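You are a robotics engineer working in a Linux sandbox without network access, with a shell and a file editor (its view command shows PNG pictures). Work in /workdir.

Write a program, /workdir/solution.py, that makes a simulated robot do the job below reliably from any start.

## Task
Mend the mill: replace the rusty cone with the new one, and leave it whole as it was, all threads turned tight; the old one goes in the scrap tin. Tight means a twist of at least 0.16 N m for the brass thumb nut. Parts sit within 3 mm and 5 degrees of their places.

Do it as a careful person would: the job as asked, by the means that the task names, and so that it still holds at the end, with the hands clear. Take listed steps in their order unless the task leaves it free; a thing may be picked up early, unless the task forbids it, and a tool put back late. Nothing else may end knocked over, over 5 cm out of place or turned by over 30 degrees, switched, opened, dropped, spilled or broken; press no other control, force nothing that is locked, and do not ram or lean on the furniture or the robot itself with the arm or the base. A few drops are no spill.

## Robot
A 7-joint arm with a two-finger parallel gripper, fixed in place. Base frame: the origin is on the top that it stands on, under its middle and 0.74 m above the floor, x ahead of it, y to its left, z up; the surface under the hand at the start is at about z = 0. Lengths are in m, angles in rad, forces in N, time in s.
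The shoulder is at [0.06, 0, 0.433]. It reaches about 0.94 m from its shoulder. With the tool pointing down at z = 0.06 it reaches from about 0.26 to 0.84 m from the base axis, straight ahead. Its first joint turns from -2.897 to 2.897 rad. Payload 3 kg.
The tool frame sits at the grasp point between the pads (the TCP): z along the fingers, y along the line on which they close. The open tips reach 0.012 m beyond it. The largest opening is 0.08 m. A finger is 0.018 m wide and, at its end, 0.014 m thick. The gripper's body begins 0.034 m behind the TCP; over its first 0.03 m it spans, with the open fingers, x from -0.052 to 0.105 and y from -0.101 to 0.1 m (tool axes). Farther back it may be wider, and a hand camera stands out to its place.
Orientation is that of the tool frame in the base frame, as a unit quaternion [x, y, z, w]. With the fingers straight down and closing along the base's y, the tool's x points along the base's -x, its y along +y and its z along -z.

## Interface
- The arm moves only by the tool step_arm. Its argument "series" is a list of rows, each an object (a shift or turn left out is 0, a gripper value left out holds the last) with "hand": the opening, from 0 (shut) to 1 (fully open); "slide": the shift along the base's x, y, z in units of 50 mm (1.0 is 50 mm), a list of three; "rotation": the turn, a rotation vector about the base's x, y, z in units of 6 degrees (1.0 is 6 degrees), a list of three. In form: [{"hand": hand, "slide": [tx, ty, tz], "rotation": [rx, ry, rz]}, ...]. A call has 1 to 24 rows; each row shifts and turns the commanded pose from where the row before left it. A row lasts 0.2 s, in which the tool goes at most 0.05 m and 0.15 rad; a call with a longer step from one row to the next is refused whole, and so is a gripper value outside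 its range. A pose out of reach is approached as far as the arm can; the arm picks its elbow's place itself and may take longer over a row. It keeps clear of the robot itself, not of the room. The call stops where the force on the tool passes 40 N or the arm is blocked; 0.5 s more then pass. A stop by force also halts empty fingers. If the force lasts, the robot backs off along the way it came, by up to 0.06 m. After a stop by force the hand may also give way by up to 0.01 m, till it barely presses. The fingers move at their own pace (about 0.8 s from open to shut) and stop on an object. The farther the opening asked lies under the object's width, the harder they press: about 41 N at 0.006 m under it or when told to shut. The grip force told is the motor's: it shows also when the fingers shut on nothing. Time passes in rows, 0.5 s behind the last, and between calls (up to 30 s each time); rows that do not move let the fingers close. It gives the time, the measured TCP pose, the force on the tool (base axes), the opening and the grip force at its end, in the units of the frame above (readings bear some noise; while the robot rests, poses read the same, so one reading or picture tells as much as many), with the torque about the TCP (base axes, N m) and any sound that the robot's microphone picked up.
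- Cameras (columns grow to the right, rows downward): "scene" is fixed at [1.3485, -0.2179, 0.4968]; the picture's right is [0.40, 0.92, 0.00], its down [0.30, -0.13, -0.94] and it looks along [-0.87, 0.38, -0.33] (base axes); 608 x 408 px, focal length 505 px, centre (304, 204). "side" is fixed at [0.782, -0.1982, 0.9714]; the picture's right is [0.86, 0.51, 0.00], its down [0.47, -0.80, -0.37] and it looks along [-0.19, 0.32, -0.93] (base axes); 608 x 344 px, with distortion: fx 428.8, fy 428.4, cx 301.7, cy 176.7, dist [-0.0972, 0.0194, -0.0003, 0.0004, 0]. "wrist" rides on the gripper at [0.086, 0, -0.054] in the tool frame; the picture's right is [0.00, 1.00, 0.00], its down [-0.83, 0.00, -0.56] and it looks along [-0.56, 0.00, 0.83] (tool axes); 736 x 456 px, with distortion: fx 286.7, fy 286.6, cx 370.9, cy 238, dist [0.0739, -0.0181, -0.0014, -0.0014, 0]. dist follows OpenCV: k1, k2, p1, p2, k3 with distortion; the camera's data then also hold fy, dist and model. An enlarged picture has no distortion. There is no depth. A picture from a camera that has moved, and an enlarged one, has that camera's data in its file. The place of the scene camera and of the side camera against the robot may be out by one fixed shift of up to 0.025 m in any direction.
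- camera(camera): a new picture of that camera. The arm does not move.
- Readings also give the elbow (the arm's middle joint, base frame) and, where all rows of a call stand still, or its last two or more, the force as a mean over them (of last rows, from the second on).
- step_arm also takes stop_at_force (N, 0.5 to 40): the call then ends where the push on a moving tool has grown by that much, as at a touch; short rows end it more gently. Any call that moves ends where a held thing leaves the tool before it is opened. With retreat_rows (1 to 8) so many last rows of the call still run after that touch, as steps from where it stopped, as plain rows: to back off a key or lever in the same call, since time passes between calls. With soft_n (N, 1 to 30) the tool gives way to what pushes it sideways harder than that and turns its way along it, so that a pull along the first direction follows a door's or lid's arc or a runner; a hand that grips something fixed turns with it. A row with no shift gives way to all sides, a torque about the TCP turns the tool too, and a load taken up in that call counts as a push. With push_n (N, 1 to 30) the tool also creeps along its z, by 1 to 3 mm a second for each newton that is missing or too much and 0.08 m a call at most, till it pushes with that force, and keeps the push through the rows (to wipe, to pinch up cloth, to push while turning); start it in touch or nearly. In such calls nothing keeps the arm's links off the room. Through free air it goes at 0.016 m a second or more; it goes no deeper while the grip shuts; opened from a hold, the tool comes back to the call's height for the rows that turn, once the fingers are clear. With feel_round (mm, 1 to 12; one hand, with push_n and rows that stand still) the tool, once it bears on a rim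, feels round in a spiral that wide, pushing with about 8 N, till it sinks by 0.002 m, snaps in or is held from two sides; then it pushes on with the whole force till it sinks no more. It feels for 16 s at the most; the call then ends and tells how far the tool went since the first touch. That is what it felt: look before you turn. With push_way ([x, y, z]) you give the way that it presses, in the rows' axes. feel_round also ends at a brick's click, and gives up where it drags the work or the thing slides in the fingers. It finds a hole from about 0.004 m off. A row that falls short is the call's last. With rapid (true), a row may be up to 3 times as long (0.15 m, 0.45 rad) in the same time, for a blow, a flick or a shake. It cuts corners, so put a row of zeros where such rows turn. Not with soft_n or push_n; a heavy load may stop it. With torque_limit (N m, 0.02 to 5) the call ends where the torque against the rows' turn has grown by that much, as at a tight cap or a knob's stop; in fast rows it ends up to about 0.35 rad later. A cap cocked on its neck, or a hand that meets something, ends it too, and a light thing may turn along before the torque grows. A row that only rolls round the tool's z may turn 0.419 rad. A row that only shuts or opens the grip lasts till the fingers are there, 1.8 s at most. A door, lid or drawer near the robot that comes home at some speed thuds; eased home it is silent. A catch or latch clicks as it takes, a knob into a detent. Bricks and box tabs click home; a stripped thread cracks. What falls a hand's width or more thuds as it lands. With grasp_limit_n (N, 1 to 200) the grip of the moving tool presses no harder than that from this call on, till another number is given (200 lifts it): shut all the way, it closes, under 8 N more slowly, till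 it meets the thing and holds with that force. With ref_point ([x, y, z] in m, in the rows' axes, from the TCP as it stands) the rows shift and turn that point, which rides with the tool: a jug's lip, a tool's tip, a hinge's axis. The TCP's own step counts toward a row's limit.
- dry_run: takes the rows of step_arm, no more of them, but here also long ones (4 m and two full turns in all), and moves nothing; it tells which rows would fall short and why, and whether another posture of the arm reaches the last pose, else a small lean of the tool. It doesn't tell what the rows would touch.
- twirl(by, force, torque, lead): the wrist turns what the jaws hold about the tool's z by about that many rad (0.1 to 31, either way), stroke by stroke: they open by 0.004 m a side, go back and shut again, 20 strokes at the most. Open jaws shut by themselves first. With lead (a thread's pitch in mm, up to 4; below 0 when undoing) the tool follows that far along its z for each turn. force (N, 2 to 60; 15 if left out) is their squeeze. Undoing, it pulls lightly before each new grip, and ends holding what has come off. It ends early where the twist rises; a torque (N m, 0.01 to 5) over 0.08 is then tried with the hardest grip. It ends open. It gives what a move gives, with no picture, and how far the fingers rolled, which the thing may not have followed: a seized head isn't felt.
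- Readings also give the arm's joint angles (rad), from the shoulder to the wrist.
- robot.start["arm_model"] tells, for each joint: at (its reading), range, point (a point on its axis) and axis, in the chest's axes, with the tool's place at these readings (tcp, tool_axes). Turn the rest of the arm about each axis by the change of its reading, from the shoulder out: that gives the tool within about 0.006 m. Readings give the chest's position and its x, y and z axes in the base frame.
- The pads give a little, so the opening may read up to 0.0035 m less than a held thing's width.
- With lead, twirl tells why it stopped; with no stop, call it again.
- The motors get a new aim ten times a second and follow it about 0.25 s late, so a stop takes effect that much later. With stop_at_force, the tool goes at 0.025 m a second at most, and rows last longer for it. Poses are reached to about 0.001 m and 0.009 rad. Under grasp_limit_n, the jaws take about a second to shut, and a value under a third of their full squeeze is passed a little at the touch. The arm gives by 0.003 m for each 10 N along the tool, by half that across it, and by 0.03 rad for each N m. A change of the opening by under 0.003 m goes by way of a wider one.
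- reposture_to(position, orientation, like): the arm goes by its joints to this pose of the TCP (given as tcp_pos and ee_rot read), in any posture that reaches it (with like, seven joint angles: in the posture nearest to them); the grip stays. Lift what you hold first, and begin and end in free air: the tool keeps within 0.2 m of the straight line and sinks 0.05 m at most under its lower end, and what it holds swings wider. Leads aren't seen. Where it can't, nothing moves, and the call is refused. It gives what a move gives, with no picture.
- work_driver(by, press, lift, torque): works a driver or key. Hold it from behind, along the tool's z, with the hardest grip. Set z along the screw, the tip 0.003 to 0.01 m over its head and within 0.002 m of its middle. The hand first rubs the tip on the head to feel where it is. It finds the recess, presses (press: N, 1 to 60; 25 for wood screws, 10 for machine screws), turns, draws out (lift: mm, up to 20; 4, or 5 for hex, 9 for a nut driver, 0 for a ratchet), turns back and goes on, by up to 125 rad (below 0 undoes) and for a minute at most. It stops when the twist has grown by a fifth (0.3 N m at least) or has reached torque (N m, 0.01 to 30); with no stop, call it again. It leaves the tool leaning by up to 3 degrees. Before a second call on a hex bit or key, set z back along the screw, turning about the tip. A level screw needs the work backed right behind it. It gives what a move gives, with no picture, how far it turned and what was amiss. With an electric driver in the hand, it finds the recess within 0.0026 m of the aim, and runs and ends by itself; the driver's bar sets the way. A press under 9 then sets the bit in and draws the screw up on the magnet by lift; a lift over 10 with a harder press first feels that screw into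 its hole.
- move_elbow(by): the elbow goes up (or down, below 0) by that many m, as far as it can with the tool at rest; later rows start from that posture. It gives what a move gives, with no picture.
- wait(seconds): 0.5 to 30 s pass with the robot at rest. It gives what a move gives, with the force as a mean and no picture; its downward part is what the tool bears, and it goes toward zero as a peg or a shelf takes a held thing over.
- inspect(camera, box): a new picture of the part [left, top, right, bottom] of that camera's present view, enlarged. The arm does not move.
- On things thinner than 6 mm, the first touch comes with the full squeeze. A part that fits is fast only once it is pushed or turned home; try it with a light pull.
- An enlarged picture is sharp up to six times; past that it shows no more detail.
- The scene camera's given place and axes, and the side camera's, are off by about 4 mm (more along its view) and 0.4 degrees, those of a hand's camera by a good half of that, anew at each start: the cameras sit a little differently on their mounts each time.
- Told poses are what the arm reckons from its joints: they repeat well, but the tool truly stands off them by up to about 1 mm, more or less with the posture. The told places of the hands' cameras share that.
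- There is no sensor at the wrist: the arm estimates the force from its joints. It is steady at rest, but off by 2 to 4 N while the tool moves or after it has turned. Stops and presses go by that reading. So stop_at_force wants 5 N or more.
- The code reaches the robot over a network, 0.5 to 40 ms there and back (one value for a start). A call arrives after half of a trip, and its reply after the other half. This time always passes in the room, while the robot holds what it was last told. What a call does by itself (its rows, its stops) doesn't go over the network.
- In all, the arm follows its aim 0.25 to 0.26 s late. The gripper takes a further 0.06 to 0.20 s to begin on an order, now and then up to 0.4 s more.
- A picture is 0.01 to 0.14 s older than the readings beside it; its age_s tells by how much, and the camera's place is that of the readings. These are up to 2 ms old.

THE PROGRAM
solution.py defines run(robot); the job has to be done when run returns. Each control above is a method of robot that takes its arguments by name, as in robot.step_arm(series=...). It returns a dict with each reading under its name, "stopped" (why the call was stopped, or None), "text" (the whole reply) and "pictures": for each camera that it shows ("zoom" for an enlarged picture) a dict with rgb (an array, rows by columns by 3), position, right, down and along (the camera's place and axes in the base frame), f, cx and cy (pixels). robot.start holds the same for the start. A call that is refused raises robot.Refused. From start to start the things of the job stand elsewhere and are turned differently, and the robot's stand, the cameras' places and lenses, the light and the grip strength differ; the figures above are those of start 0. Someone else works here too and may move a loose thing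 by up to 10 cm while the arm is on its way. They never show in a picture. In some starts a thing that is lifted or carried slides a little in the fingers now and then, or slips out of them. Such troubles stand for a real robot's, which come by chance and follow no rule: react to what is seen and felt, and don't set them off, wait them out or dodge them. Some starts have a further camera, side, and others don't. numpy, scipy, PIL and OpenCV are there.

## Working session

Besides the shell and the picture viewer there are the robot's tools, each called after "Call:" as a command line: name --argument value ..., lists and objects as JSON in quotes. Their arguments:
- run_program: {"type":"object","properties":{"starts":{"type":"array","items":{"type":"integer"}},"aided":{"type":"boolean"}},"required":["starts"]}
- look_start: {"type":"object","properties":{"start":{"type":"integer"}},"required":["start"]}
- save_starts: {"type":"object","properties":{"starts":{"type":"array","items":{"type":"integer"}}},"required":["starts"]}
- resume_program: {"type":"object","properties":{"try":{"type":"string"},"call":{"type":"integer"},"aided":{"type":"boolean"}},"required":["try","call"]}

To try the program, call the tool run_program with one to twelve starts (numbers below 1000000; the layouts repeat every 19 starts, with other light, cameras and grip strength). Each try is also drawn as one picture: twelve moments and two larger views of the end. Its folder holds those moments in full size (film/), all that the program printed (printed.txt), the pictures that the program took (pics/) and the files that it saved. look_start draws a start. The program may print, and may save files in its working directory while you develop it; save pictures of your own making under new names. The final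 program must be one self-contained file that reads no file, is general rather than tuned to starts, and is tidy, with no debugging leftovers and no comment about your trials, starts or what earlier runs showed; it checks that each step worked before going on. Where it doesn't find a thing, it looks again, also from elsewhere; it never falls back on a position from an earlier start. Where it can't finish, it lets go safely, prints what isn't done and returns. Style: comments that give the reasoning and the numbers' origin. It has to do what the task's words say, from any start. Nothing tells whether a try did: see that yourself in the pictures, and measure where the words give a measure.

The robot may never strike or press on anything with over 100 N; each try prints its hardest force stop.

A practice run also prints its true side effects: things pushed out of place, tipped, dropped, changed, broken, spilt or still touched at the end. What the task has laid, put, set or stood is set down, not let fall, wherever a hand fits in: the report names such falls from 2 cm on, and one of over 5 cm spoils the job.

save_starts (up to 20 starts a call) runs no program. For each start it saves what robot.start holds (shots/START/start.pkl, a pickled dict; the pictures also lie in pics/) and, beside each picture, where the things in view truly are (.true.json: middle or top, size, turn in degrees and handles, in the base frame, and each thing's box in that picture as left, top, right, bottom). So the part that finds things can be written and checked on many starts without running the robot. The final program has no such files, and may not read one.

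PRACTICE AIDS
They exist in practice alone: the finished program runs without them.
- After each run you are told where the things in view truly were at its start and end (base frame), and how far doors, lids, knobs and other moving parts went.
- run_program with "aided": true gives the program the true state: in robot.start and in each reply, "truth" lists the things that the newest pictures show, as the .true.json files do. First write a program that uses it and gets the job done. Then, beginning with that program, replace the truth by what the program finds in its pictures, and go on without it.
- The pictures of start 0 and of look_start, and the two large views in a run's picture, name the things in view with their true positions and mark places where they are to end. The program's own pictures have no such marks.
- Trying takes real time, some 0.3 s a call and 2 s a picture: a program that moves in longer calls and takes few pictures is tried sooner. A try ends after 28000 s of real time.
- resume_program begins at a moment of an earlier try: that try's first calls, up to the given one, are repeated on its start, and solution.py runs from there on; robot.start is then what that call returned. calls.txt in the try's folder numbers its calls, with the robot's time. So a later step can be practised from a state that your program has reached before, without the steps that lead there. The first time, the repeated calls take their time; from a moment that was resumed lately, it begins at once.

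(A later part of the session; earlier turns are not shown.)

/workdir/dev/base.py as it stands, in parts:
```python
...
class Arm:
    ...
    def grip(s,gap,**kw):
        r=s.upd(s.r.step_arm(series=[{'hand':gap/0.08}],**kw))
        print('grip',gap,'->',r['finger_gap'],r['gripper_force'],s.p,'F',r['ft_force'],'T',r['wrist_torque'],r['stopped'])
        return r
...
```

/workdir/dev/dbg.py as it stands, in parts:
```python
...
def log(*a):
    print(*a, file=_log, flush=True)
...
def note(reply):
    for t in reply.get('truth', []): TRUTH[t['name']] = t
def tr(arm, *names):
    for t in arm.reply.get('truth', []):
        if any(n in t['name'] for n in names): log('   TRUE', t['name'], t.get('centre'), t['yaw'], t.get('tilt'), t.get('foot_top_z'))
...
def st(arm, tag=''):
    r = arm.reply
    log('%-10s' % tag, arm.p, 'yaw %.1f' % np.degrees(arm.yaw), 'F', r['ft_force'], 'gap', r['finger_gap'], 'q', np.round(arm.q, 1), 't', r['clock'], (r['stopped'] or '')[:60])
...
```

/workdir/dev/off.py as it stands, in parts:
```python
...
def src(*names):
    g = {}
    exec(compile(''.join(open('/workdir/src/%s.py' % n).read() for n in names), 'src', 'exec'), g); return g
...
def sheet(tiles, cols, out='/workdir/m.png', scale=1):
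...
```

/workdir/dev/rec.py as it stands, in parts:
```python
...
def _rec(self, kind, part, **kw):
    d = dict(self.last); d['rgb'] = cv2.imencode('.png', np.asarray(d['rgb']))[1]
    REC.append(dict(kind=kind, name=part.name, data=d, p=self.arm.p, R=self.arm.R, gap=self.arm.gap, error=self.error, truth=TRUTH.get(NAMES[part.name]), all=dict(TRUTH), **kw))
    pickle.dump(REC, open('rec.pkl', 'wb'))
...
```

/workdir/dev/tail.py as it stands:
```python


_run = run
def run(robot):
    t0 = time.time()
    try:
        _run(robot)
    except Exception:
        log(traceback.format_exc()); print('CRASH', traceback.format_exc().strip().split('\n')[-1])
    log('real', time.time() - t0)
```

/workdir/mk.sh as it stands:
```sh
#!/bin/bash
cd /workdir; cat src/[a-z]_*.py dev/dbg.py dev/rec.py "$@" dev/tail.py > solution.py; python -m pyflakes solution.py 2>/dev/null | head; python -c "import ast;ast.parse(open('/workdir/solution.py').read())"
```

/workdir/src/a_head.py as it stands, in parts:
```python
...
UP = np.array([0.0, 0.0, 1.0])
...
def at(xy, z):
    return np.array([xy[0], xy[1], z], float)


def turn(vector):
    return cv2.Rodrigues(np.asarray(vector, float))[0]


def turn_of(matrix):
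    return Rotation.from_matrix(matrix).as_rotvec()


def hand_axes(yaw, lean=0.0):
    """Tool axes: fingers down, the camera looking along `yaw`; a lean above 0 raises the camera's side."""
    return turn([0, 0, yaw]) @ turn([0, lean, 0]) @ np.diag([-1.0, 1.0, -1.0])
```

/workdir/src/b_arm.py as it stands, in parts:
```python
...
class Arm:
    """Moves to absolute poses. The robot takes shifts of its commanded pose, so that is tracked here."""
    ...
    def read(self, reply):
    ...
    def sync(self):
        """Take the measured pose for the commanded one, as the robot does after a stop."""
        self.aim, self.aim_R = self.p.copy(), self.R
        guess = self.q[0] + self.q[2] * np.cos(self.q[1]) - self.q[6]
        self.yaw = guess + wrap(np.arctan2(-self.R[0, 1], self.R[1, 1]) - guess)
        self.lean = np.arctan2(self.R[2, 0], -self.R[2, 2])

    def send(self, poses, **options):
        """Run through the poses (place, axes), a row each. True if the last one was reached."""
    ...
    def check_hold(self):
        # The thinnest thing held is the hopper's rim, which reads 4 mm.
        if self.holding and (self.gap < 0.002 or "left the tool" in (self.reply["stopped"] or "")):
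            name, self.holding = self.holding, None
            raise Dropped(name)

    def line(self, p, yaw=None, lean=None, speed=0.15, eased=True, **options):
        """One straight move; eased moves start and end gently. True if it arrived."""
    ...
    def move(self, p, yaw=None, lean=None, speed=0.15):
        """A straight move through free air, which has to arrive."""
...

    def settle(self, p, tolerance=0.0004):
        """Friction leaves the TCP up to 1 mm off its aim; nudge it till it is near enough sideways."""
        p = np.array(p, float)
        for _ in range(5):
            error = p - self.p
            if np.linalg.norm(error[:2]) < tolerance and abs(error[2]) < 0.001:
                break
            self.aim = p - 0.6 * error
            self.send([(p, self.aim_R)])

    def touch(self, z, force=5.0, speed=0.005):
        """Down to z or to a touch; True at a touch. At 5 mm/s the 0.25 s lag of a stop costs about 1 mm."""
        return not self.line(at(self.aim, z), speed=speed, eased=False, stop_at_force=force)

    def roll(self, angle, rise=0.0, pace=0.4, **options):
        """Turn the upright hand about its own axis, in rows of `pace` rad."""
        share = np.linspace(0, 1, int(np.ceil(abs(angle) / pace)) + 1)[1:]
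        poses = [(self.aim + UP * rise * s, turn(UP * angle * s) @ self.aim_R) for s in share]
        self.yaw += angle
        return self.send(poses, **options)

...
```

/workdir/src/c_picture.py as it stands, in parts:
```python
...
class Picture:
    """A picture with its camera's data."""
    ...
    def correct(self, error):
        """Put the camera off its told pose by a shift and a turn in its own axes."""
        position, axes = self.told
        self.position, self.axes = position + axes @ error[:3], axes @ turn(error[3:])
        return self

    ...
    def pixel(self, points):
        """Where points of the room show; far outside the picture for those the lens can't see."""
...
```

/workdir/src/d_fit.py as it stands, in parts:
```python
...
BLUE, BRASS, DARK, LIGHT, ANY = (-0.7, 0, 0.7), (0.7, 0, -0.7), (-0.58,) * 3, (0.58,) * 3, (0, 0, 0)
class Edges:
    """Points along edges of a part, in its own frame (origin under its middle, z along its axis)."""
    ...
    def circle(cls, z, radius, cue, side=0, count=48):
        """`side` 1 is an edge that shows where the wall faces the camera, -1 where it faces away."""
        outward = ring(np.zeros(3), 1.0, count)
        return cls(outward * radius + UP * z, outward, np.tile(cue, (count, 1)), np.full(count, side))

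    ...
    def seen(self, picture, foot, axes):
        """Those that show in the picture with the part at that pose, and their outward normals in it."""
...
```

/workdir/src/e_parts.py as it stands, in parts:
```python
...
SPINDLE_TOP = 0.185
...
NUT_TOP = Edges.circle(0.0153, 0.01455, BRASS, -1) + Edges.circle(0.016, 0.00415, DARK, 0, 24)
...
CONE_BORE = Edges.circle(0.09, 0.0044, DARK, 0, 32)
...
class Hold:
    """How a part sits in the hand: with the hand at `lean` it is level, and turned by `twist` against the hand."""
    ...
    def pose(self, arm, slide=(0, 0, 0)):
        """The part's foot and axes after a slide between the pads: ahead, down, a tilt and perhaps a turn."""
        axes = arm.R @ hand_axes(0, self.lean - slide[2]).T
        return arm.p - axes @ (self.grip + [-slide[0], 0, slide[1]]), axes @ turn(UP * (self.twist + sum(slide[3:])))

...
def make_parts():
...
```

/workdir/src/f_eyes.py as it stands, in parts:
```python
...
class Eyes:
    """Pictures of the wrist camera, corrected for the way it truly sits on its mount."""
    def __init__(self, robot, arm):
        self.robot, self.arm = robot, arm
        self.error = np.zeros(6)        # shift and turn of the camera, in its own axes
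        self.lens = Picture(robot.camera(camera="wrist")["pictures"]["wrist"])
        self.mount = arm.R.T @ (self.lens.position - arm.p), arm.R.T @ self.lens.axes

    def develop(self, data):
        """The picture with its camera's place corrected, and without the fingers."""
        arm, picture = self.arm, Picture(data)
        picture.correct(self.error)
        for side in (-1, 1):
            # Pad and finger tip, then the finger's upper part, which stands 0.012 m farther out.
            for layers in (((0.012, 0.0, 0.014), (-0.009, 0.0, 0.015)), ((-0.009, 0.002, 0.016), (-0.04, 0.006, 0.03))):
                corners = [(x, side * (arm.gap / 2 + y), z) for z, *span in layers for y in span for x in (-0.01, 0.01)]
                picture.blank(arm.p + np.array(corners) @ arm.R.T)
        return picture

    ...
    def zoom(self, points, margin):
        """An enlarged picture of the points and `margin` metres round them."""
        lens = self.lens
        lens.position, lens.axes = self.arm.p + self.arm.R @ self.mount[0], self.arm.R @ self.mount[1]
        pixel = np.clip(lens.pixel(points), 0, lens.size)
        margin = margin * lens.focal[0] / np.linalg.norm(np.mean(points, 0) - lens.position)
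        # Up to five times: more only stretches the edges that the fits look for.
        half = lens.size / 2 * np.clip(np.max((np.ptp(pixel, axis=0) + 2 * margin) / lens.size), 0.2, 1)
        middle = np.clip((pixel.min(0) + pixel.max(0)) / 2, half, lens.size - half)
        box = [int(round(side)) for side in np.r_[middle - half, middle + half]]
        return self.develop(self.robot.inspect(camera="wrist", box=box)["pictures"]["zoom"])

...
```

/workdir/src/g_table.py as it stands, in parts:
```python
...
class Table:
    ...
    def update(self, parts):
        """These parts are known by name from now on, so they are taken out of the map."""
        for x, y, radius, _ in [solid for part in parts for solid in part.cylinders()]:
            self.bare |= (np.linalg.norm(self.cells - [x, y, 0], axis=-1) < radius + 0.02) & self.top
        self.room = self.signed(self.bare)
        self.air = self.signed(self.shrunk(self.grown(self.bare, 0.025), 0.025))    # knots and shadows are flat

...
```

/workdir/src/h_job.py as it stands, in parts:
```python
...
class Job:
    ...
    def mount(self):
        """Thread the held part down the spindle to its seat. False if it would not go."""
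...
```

```bash
cd /workdir && python - <<'E'
s=open('src/f_eyes.py').read()
s=s.replace('''        self.mount = arm.R.T @ (self.lens.position - arm.p), arm.R.T @ self.lens.axes
''','''        self.offset = self.lens.axes.T @ (self.lens.position - arm.p)
        self.mount = arm.R.T @ self.lens.axes
''')
s=s.replace('''        arm, picture = self.arm, Picture(data)
        picture.correct(self.error)
''','''        arm, picture = self.arm, Picture(data)
        # The camera's told place and the TCP's disagree by up to 1 mm. What counts is where things are to the TCP.
        picture.told = arm.p + picture.axes @ self.offset, picture.axes
        picture.correct(self.error)
''')
s=s.replace('''        lens.position, lens.axes = self.arm.p + self.arm.R @ self.mount[0], self.arm.R @ self.mount[1]
''','''        lens.axes = self.arm.R @ self.mount
        lens.position = self.arm.p + lens.axes @ self.offset
''')
open('src/f_eyes.py','w').write(s)
s=open('dev/rec.py').read()
s=s.replace("error=self.error,","error=self.error, offset=self.offset,")
open('dev/rec.py','w').write(s)
E
cat > /tmp/t5.py <<'E'
import sys; sys.path.insert(0,'/workdir/dev')
from off import *
globals().update(src('a_head','b_arm','c_picture','d_fit','e_parts','f_eyes','g_table'))
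class A: pass
def load(r):
    d=dict(r['data']); d['rgb']=cv2.imdecode(d['rgb'],1); e=Eyes.__new__(Eyes); a=e.arm=A(); a.p,a.R,a.gap=r['p'],r['R'],r['gap']; e.error=r['error']
    e.offset=r.get('offset',np.array([[0,1,0],[-0.8268,0,-0.5625],[-0.5625,0,0.8268]])@[0.0857,0,-0.0544]); return e,e.develop(d),d['rgb']
PARTS={p.name:p for p in make_parts()}
def draw(im,pic,edges,foot,axes,col=(255,0,0)):
    sh,n=edges.seen(pic,foot,axes)
    for u in pic.pixel(foot+sh.points@axes.T): cv2.circle(im,(int(round(u[0])),int(round(u[1]))),2,col,-1)
def hold_of(r):
    h=Hold(PARTS[r['name']],r['lean'],r['twist']); h.grip=r['grip'].copy(); return h
if __name__=='__main__':
    R=pickle.load(open(sys.argv[1]+'/rec.pkl','rb')); tiles=[]; seen=set()
    for r in R[::-1]:
        if r['kind']!='slide' or (r['name'],r['p'][2]>0.17) in seen: continue
        if r['p'][2]<0.17: continue
        seen.add((r['name'],r['p'][2]>0.17))
        e,pic,im=load(r); im=im.copy(); im[np.isnan(pic.rgb[...,0])]//=2; h=hold_of(r); draw(im,pic,h.part.edges,*h.pose(e.arm)); tiles.append(im)
    sheet(tiles,3,scale=0.8)
E
python /tmp/t5.py runs/022_start19
```

```text
(no output)
```

View /workdir/m.png

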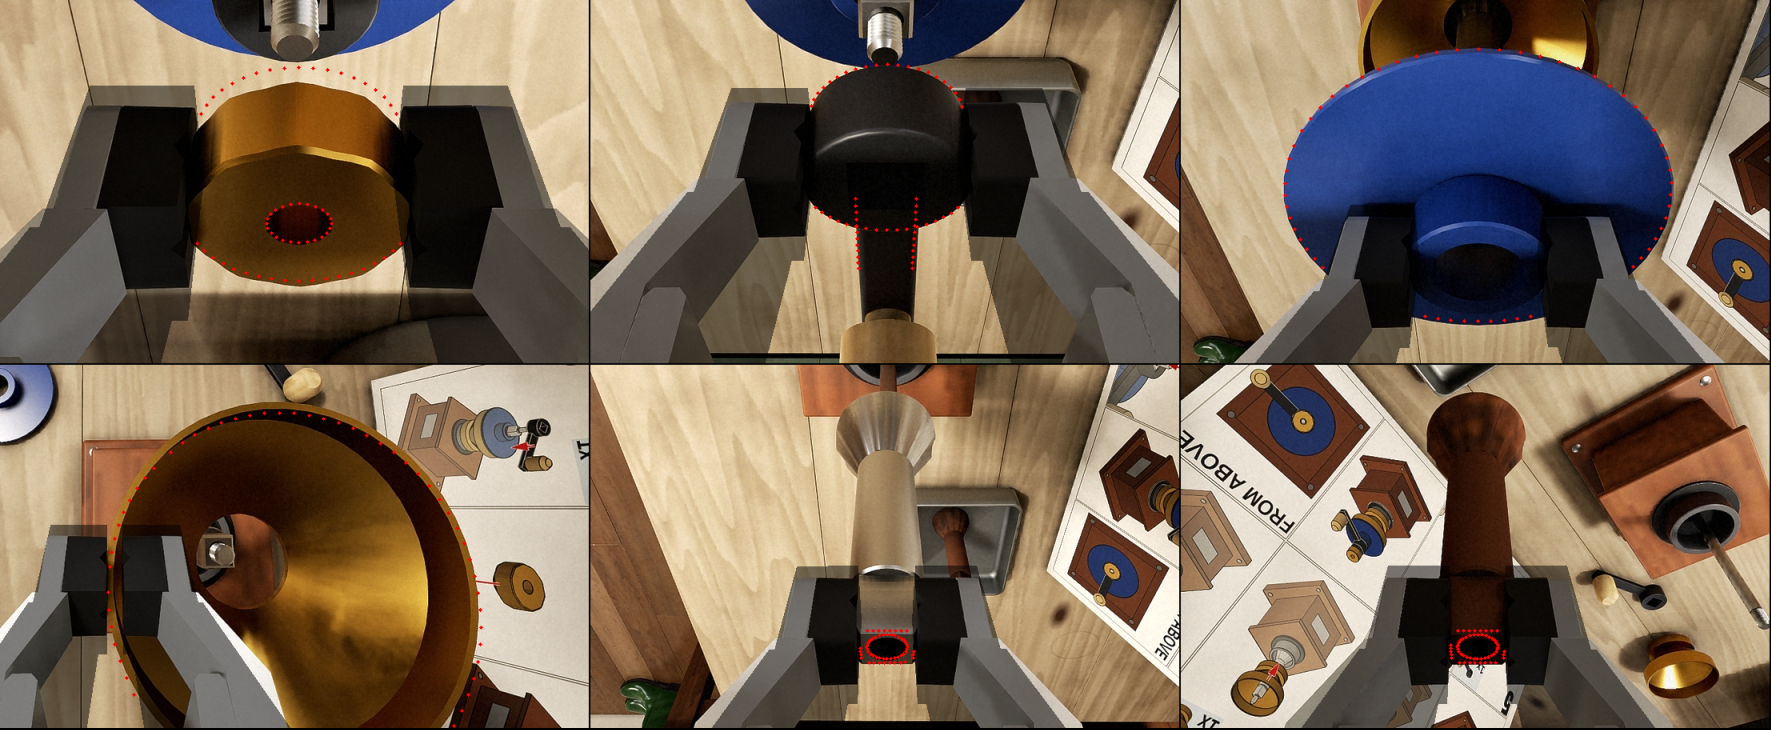

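```bash
cd /workdir && awk '$2>298 && $2<312 || $2>458 && $2<466 || $2>492 && $2<500 || $2>602 && $2<612' runs/022_start19/calls.txt | tr '\n' ';'; python - <<'E'
s=open('/workdir/src/b_arm.py').read()
old=s[s.index("    def settle(self"):s.index("    def touch(self")]
new='''    def settle(self, p, below=0.0):
        """Friction leaves the tool up to 1 mm and 0.5 degrees off its aim. Nudge it till the TCP, and the
        point that far below it, are within 0.3 mm of the vertical through p."""
        p, axes = np.array(p, float), hand_axes(self.yaw, self.lean)
        for _ in range(5):
            error, tilt = p - self.p, turn_of(axes @ self.R.T)
            lower = error - below * np.cross(tilt, UP)
            if max(np.linalg.norm(error[:2]), np.linalg.norm(lower[:2])) < 0.0003 and abs(error[2]) < 0.001:
                break
            self.aim, self.aim_R = p - 0.6 * error, turn(-0.6 * tilt * (below > 0)) @ axes
            self.send([(p, axes)])

'''
s=s.replace(old,new)
s=s.replace('''    def roll(self''','''    def feel_round(self, push):
        """Press straight down with `push` N and let the robot feel for the hole within 4 mm."""
        self.read(self.robot.step_arm(series=[{}] * 3, push_n=push, push_way=[0, 0, -1], feel_round=4))
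        self.sync()
        self.check_hold()

    def roll(self''')
open('/workdir/src/b_arm.py','w').write(s)
E
cat > dev/e16.py <<'E'
def run(robot):
    a=Arm(robot); note(robot.camera(camera='wrist')); M=np.array([0.55,0.12,0]); P={p.name:p for p in make_parts()}
    part=P[WHAT]; a.holding=part; a.yaw=round(a.yaw/np.pi)*np.pi; a.lean=0; top=SPINDLE_TOP+0.004+part.grip[2]; seat=part.seat+part.grip[2]
    for off in OFFS:
        a.move(at(M+np.r_[off,0]*1e-3,top),speed=0.03); a.settle(at(M+np.r_[off,0]*1e-3,top),part.grip[2]); st(a,'start %s'%(off,)); tr(a,part.name)
        for k in range(4):
            if not a.touch(seat+0.004,force=7,speed=0.008): a.touch(seat-0.005)
            st(a,'touch'); log('   above',a.p[2]-seat)
            if a.p[2]<seat+0.002: break
            a.feel_round(10); st(a,'feel'); log('   above',a.p[2]-seat, a.reply['text'].split('\n')[-1][:300] if 'truth' not in a.reply['text'].split('\n')[-1] else [l for l in a.reply['text'].split('\n') if 'feel' in l or 'felt' in l])
            if a.p[2]<seat+0.002: break
        tr(a,part.name)
        a.line(at(a.aim,top),speed=0.03); st(a,'up'); tr(a,part.name,'new cone')
E
echo "WHAT='new cone'; OFFS=[(0,0),(1.5,0),(0,-2.5),(-2.5,1.5)]" > dev/p.py; ./mk.sh dev/e16.py dev/p.py
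```

```text
189 300.9 s step_arm;190 303.4 s reposture_to;191 304.1 s step_arm;192 304.8 s step_arm;193 304.8 s inspect;194 306.0 s step_arm;195 306.7 s step_arm;196 307.4 s step_arm;197 308.2 s step_arm;198 308.9 s step_arm;199 309.6 s step_arm;307 458.8 s step_arm;308 459.5 s step_arm;309 460.3 s step_arm;310 461.0 s step_arm;311 461.7 s step_arm;331 493.6 s step_arm;332 495.2 s step_arm;333 495.2 s inspect;334 496.4 s step_arm;335 497.1 s step_arm;440 603.9 s step_arm;441 605.4 s step_arm;442 605.4 s inspect;443 606.6 s step_arm;444 607.3 s step_arm;445 608.1 s step_arm;446 610.5 s step_arm;447 611.2 s step_arm;448 611.9 s step_arm;
```

Call:
resume_program --try "022_start19" --call 194 --aided true

```text
start 19: the program ran to its end; ended at 394 s after 34 calls; force stops 0; side effects: pm cone is still touched; picture: runs/025_start19/film.png
truly, at the start (base frame, m): new cone middle [0.715, 0.081, 0.045], turned -3.0 degrees; brass hopper middle [0.55, 0.12, 0.117], turned 0.0 degrees; hopper lid middle [0.55, 0.12, 0.146], turned 0.0 degrees; mill crank middle [0.585, 0.12, 0.176], turned 0.0 degrees; brass thumb nut middle [0.55, 0.12, 0.182], turned 0.0 degrees; scrap top [0.792, 0.193, 0.004], turned 0.0 degrees
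truly, at the end (base frame, m): new cone middle [0.549, 0.12, 0.234], turned 180.0 degrees; brass hopper middle [0.249, 0.22, 0.024], turned 2.0 degrees; hopper lid middle [0.431, -0.021, 0.012], turned 30.0 degrees; mill crank middle [0.4, 0.217, 0.019], turned 30.0 degrees; brass thumb nut middle [0.252, 0.359, 0.008], turned -29.0 degrees; rusty cone middle [0.771, 0.186, 0.049], turned -33.0 degrees; scrap top [0.792, 0.193, 0.004], turned 0.0 degrees; poppy mill leaflet middle [0.635, 0.398, 0.133], turned 0.0 degrees; scrap tin middle [0.792, 0.193, 0.015], turned 0.0 degrees
```

```bash
cd /workdir && cut -c1-330 $(ls -d runs/025*)/log.txt | sed 's/ q \[.*\] t / t /'
```

```text
   # new cone HELD [ 0.0002 -0.      0.0423] yaw 180 tilt 0 t 306.8
start (0, 0) [0.5501 0.1201 0.2764] yaw 0.0 F [3.5, 3.7, 0.3] gap 0.0132 t 307.5 
   TRUE new cone [0.55, 0.12, 0.234] 180.0 0 [0.188, 0.279]
touch      [0.5502 0.1204 0.2379] yaw -0.3 F [0.7, 0.7, 1.9] gap 0.0132 t 314.0 stopped in row 3: the force on the tool changed by as much a
   above 0.06690000000000002
feel       [0.5495 0.1202 0.1709] yaw -0.3 F [0.3, 2.2, -0.8] gap 0.0132 t 322.0 stopped in row 3: it sank and bears again, or is held from t
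   above -9.999999999998899e-05 stopped in row 3: it sank and bears again, or is held from two sides; the commanded pose is now the measured one
   TRUE new cone [0.55, 0.12, 0.128] 180.0 0 [0.083, 0.173]
up         [0.5493 0.1202 0.2768] yaw -0.3 F [0.9, -0.1, 1.1] gap 0.0132 t 326.1 
   TRUE new cone [0.55, 0.12, 0.234] 180.0 0 [0.189, 0.279]
start (1.5, 0) [0.5517 0.12   0.2772] yaw -0.3 F [1.6, 1.2, -0.4] gap 0.0132 t 326.8 
   TRUE new cone [0.552, 0.12, 0.234] 180.0 0 [0.189, 0.279]
touch      [0.5508 0.1199 0.2262] yaw -0.3 F [-1.1, 0.1, -5.0] gap 0.0132 t 334.5 stopped in row 9: the force on the tool changed by as much a
   above 0.05520000000000003
feel       [0.5496 0.1203 0.1711] yaw -0.5 F [0.8, -0.8, -3.2] gap 0.0132 t 340.1 stopped in row 3: it sank and bears again, or is held from t
   above 0.00010000000000001674 stopped in row 3: it sank and bears again, or is held from two sides; the commanded pose is now the measured one
   TRUE new cone [0.55, 0.12, 0.128] 180.0 0 [0.083, 0.173]
up         [0.5494 0.1206 0.2766] yaw -0.5 F [-0.6, -0.4, -3.9] gap 0.0132 t 344.2 
   TRUE new cone [0.55, 0.12, 0.234] 180.0 0 [0.189, 0.279]
start (0, -2.5) [0.55   0.1171 0.2767] yaw -0.5 F [0.9, 0.6, -3.9] gap 0.0132 t 348.6 
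   TRUE new cone [0.55, 0.117, 0.234] 180.0 0 [0.189, 0.279]
touch      [0.5501 0.117  0.273 ] yaw -0.3 F [-2.1, -0.8, -1.7] gap 0.0132 t 350.3 stopped in row 6: the force on the tool changed by as much a
   above 0.10200000000000004
feel       [0.55   0.1201 0.1929] yaw -0.3 F [0.0, -1.3, -2.2] gap 0.0129 t 359.8 
   above 0.021900000000000003 chest axes: [[1.0, 0.0, 0.0], [0.0, 1.0, 0.0], [0.0, 0.0, 1.0]]
touch      [0.5498 0.1199 0.1711] yaw -0.3 F [2.2, -0.3, -2.3] gap 0.0129 t 364.8 stopped in row 8: the force on the tool changed by as much a
   above 0.00010000000000001674
   TRUE new cone [0.55, 0.12, 0.128] 180.0 0 [0.083, 0.173]
up         [0.5492 0.1199 0.2768] yaw -0.3 F [1.3, -0.3, -2.5] gap 0.0129 t 369.0 
   TRUE new cone [0.55, 0.12, 0.234] 180.0 0 [0.189, 0.279]
start (-2.5, 1.5) [0.5468 0.1221 0.2773] yaw -0.3 F [1.1, -0.8, -3.2] gap 0.0129 t 373.3 
   TRUE new cone [0.547, 0.122, 0.234] 180.0 0 [0.189, 0.28]
touch      [0.5471 0.1221 0.2726] yaw -0.3 F [0.2, -0.5, -1.9] gap 0.0129 t 375.1 stopped in row 6: the force on the tool changed by as much a
   above 0.10160000000000002
feel       [0.5487 0.12   0.1927] yaw -0.5 F [1.7, 0.8, -1.3] gap 0.0132 t 385.4 
   above 0.021700000000000025 chest axes: [[1.0, 0.0, 0.0], [0.0, 1.0, 0.0], [0.0, 0.0, 1.0]]
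touch      [0.549  0.1204 0.171 ] yaw -0.3 F [0.4, -1.8, -0.2] gap 0.0129 t 390.2 stopped in row 7: the force on the tool changed by as much a
   above 2.7755575615628914e-17
   TRUE new cone [0.55, 0.12, 0.128] 180.0 0 [0.083, 0.173]
up         [0.5483 0.1205 0.2768] yaw -0.3 F [-0.1, -3.0, -0.6] gap 0.0129 t 394.4 
   TRUE new cone [0.549, 0.12, 0.234] 180.0 1 [0.189, 0.279]
real 67.4356963634491
```

```bash
cd /workdir && sed -i 's/a.move(at(M+np.r_\[off,0\]\*1e-3,top),speed=0.03); a.settle(at(M+np.r_\[off,0\]\*1e-3,top)/a.move(at(M+np.r_[off[:2],0]*1e-3,top),deg(off[2]),0,speed=0.03); a.settle(at(M+np.r_[off[:2],0]*1e-3,top)/' dev/e16.py && sed -i "s/log('   above',a.p\[2\]-seat, a.reply.*/log('   above',a.p[2]-seat); tr(a,part.name)/" dev/e16.py && echo "WHAT='crank'; OFFS=[(0,0,0),(1.5,0,0),(-2,-1.5,0),(0,0,4),(0.5,1,-8)]" > dev/p.py; ./mk.sh dev/e16.py dev/p.py
```

```text
(no output)
```

Call:
resume_program --try "022_start19" --call 334 --aided true

```text
start 19: the program ran to its end; ended at 584 s after 41 calls; force stops 0; side effects: pm crank is still touched; picture: runs/026_start19/film.png
truly, at the start (base frame, m): new cone middle [0.715, 0.081, 0.045], turned -3.0 degrees; brass hopper middle [0.55, 0.12, 0.117], turned 0.0 degrees; hopper lid middle [0.55, 0.12, 0.146], turned 0.0 degrees; mill crank middle [0.585, 0.12, 0.176], turned 0.0 degrees; brass thumb nut middle [0.55, 0.12, 0.182], turned 0.0 degrees; scrap top [0.792, 0.193, 0.004], turned 0.0 degrees
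truly, at the end (base frame, m): new cone middle [0.55, 0.12, 0.128], turned 169.0 degrees; brass hopper middle [0.55, 0.12, 0.117], turned 49.0 degrees; hopper lid middle [0.55, 0.12, 0.146], turned 0.0 degrees; mill crank middle [0.585, 0.116, 0.207], turned -7.0 degrees; brass thumb nut middle [0.252, 0.359, 0.008], turned -29.0 degrees; rusty cone middle [0.771, 0.186, 0.049], turned -33.0 degrees; scrap top [0.792, 0.193, 0.004], turned 0.0 degrees; poppy mill leaflet middle [0.635, 0.398, 0.133], turned 0.0 degrees; scrap tin middle [0.792, 0.193, 0.015], turned 0.0 degrees
```

```bash
cd /workdir && cut -c1-200 $(ls -d runs/026*)/log.txt | sed 's/ q \[.*\] t / t /' | cut -c1-140
```

```text
   # mill crank HELD [-0.0342 -0.0003 -0.0056] yaw -0 tilt 0 t 497.1
start (0, 0, 0) [0.5498 0.1202 0.2032] yaw 0.0 F [0.4, 0.8, -0.2] gap 0.0291 t 497.1 
   TRUE mill crank [0.584, 0.12, 0.209] 0.0 0 [0.189, 0.228]
touch      [0.5496 0.1203 0.172 ] yaw 0.2 F [-0.3, -1.3, 1.6] gap 0.0291 t 502.9 stopped in row 6: the force on the tool changed by as much 
   above 0.0009999999999999731
   TRUE mill crank [0.584, 0.12, 0.177] 0.0 0 [0.158, 0.196]
up         [0.55   0.1201 0.203 ] yaw 0.2 F [1.3, -1.4, -0.5] gap 0.0291 t 504.7 
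   TRUE new cone [0.55, 0.12, 0.128] -180.0 0 [0.083, 0.173]
   TRUE mill crank [0.585, 0.12, 0.208] 0.0 0 [0.189, 0.228]
start (1.5, 0, 0) [0.5515 0.1198 0.2031] yaw 0.0 F [0.6, -1.2, -0.3] gap 0.0291 t 506.8 
   TRUE mill crank [0.586, 0.12, 0.209] 0.0 0 [0.189, 0.228]
touch      [0.5516 0.1201 0.1867] yaw -0.3 F [-0.5, -0.4, 1.6] gap 0.0291 t 509.8 stopped in row 12: the force on the tool changed by as muc
   above 0.015699999999999992
   # mill crank SLID [-0.0355  0.0001 -0.0017] by [-0.0013  0.0004  0.0038] yaw 1 tilt 5 t 513.5 tcp [0.5505 0.1208 0.1759] gap 0.0291
feel       [0.5505 0.1208 0.1759] yaw 0.2 F [-0.3, 0.1, 1.7] gap 0.0291 t 513.5 stopped in row 3: it sank and bears again, or is held from t
   above 0.004899999999999988
   TRUE mill crank [0.586, 0.121, 0.178] 1.0 5 [0.155, 0.201]
touch      [0.5505 0.1207 0.1752] yaw 0.2 F [-0.1, -0.5, 0.2] gap 0.0291 t 515.6 stopped in row 4: the force on the tool changed by as much 
   above 0.0041999999999999815
   # mill crank SLID [-0.035  -0.0004 -0.0052] by [ 0.0005 -0.0004 -0.0035] yaw 1 tilt 1 t 523.1 tcp [0.549  0.1202 0.1715] gap 0.0291
feel       [0.549  0.1202 0.1715] yaw 0.2 F [-0.6, -0.1, -1.2] gap 0.0291 t 523.1 stopped in row 3: it sank and bears again, or is held from
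   above 0.0005000000000000004
   TRUE mill crank [0.584, 0.12, 0.177] 1.0 1 [0.157, 0.196]
   TRUE mill crank [0.584, 0.12, 0.177] 1.0 1 [0.157, 0.196]
up         [0.5487 0.1207 0.2028] yaw 0.2 F [-0.3, 0.7, -0.7] gap 0.0291 t 524.8 
   TRUE new cone [0.55, 0.12, 0.128] -179.0 0 [0.083, 0.173]
   TRUE mill crank [0.584, 0.121, 0.208] 1.0 1 [0.188, 0.228]
start (-2, -1.5, 0) [0.5479 0.1186 0.2037] yaw 0.0 F [0.4, 0.8, 0.4] gap 0.0291 t 525.5 
   TRUE mill crank [0.583, 0.119, 0.209] 1.0 1 [0.189, 0.228]
touch      [0.5488 0.1183 0.1867] yaw 0.2 F [-1.2, -0.8, -0.9] gap 0.0291 t 528.9 stopped in row 14: the force on the tool changed by as muc
   above 0.015699999999999992
feel       [0.5493 0.1207 0.1716] yaw -0.5 F [-0.7, 0.5, -0.7] gap 0.0291 t 533.1 stopped in row 3: it sank and bears again, or is held from
   above 0.0005999999999999894
   TRUE mill crank [0.584, 0.12, 0.177] 0.0 1 [0.157, 0.196]
   TRUE mill crank [0.584, 0.12, 0.177] 0.0 1 [0.157, 0.196]
up         [0.5492 0.1205 0.2028] yaw -0.5 F [-0.2, 1.0, -1.8] gap 0.0291 t 534.8 
   TRUE new cone [0.55, 0.12, 0.128] -180.0 0 [0.083, 0.173]
   TRUE mill crank [0.584, 0.12, 0.208] 0.0 1 [0.188, 0.227]
start (0, 0, 4) [0.5499 0.1201 0.2027] yaw 4.0 F [0.4, -0.2, -1.3] gap 0.0291 t 538.4 
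   TRUE mill crank [0.585, 0.122, 0.207] 4.0 1 [0.187, 0.228]
touch      [0.5507 0.1206 0.1863] yaw 3.7 F [-1.2, -1.0, 0.9] gap 0.0291 t 541.5 stopped in row 13: the force on the tool changed by as much
   above 0.01529999999999998
   # new cone MOVED [0.55  0.12  0.128] by [0. 0. 0.] yaw -176 tilt 0 t 545.6 tcp [0.5495 0.1206 0.1717] gap 0.0291
feel       [0.5495 0.1206 0.1717] yaw 3.7 F [-1.7, 0.6, 1.1] gap 0.0291 t 545.6 stopped in row 3: it sank and bears again, or is held from t
   above 0.0006999999999999784
   TRUE mill crank [0.584, 0.123, 0.176] 4.0 2 [0.155, 0.197]
   TRUE mill crank [0.584, 0.123, 0.176] 4.0 2 [0.155, 0.197]
up         [0.5499 0.1208 0.2029] yaw 3.7 F [-1.4, -0.4, -1.9] gap 0.0291 t 547.3 
   TRUE new cone [0.55, 0.12, 0.128] -176.0 0 [0.083, 0.173]
   TRUE mill crank [0.585, 0.123, 0.207] 4.0 2 [0.186, 0.228]
start (0.5, 1, -8) [0.5506 0.1212 0.2036] yaw -8.0 F [-0.5, -1.1, -1.7] gap 0.0291 t 552.0 
   TRUE mill crank [0.586, 0.117, 0.208] -7.0 3 [0.186, 0.229]
touch      [0.5512 0.1209 0.1864] yaw -7.6 F [0.0, 1.2, 1.6] gap 0.0291 t 555.2 stopped in row 13: the force on the tool changed by as much 
   above 0.015399999999999997
feel       [0.5495 0.1198 0.1865] yaw -8.1 F [1.3, 2.6, 1.3] gap 0.0291 t 564.3 stopped in row 3: it sank and bears again, or is held from t
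   above 0.015499999999999986
   TRUE mill crank [0.585, 0.115, 0.191] -7.0 2 [0.171, 0.212]
touch      [0.5501 0.1196 0.1866] yaw -8.1 F [0.0, -0.7, -0.3] gap 0.0291 t 565.6 stopped in row 4: the force on the tool changed by as much
   above 0.015599999999999975
   # new cone MOVED [0.55  0.12  0.128] by [0. 0. 0.] yaw 179 tilt 0 t 571.5 tcp [0.5504 0.121  0.1853] gap 0.0291
   # mill crank SLID [-0.0358  0.0007 -0.0034] by [-0.0008  0.0011  0.0018] yaw 1 tilt 4 t 571.5 tcp [0.5504 0.121  0.1853] gap 0.0291
feel       [0.5504 0.121  0.1853] yaw -7.6 F [-1.7, -0.8, 0.1] gap 0.0291 t 571.5 stopped in row 3: it sank and bears again, or is held from
   above 0.01429999999999998
   TRUE mill crank [0.586, 0.117, 0.189] -7.0 4 [0.166, 0.211]
touch      [0.5505 0.1209 0.1852] yaw -7.6 F [1.2, -2.3, -0.8] gap 0.0291 t 572.8 stopped in row 4: the force on the tool changed by as much
   above 0.01419999999999999
   # new cone MOVED [0.55  0.12  0.128] by [0. 0. 0.] yaw 174 tilt 1 t 575.4 tcp [0.5507 0.1205 0.1778] gap 0.0291
   # mill crank SLID [-0.0355  0.0012 -0.0006] by [0.0004 0.0005 0.0028] yaw 2 tilt 7 t 575.4 tcp [0.5507 0.1205 0.1778] gap 0.0291
feel       [0.5507 0.1205 0.1778] yaw -7.6 F [0.0, -1.3, 2.0] gap 0.0291 t 575.4 stopped in row 3: it sank and bears again, or is held from 
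   above 0.0068000000000000005
   TRUE mill crank [0.586, 0.117, 0.179] -6.0 7 [0.155, 0.204]
touch      [0.5507 0.1205 0.1777] yaw -7.6 F [-0.4, -0.6, 0.1] gap 0.0291 t 576.7 stopped in row 2: the force on the tool changed by as much
   above 0.006699999999999984
   # mill crank SLID [-0.036   0.0009 -0.0033] by [-0.0005 -0.0003 -0.0027] yaw 2 tilt 3 t 582.7 tcp [0.5494 0.1205 0.1718] gap 0.0291
feel       [0.5494 0.1205 0.1718] yaw -8.6 F [-0.1, 0.1, -0.6] gap 0.0291 t 582.7 stopped in row 3: it sank and bears again, or is held from
   above 0.0007999999999999952
   TRUE mill crank [0.585, 0.116, 0.176] -7.0 3 [0.154, 0.197]
   TRUE mill crank [0.585, 0.116, 0.176] -7.0 3 [0.154, 0.197]
   # new cone MOVED [0.55  0.12  0.128] by [0. 0. 0.] yaw 169 tilt 0 t 584.4 tcp [0.5494 0.1206 0.2029] gap 0.0291
up         [0.5494 0.1206 0.2029] yaw -8.6 F [1.6, 0.8, -2.1] gap 0.0291 t 584.4 
   TRUE new cone [0.55, 0.12, 0.128] 169.0 0 [0.083, 0.173]
   TRUE mill crank [0.585, 0.116, 0.207] -7.0 3 [0.185, 0.228]
real 66.95508408546448
```

```bash
cd /workdir && cat > /tmp/t6.py <<'E'
exec(open('/tmp/t5.py').read().split("if __name__")[0])
tiles=[]
for run in ('022_start19','024_start25'):
  for r in pickle.load(open('runs/%s/rec.pkl'%run,'rb')):
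    if r['name'] in('nut','new cone','crank') and (r['kind']=='slide' or r['span']<0.005) and not (r['name']=='crank' and r['kind']=='slide'):
        e,pic,im=load(r); im=im.copy(); 
        if r['kind']=='slide': foot,axes=hold_of(r).pose(e.arm)
        else: foot,axes=r['out'][0],turn(UP*r['out'][1])
        if r['name']=='nut': E=NUT_TOP+Edges.circle(0.0052,0.01465,BRASS,1)
        elif r['name']=='crank': E=PARTS['crank'].edges
        else: E=CONE_BORE[::2]+Edges.circle(0.0,0.0175,ANY,1)+Edges.circle(0.074,0.0093,ANY,1,24)
        draw(im,pic,E,foot,axes); tiles.append(im[:,130:-130])
sheet(tiles[:10],5,scale=0.8)
E
python /tmp/t6.py
```

```text
(no output)
```

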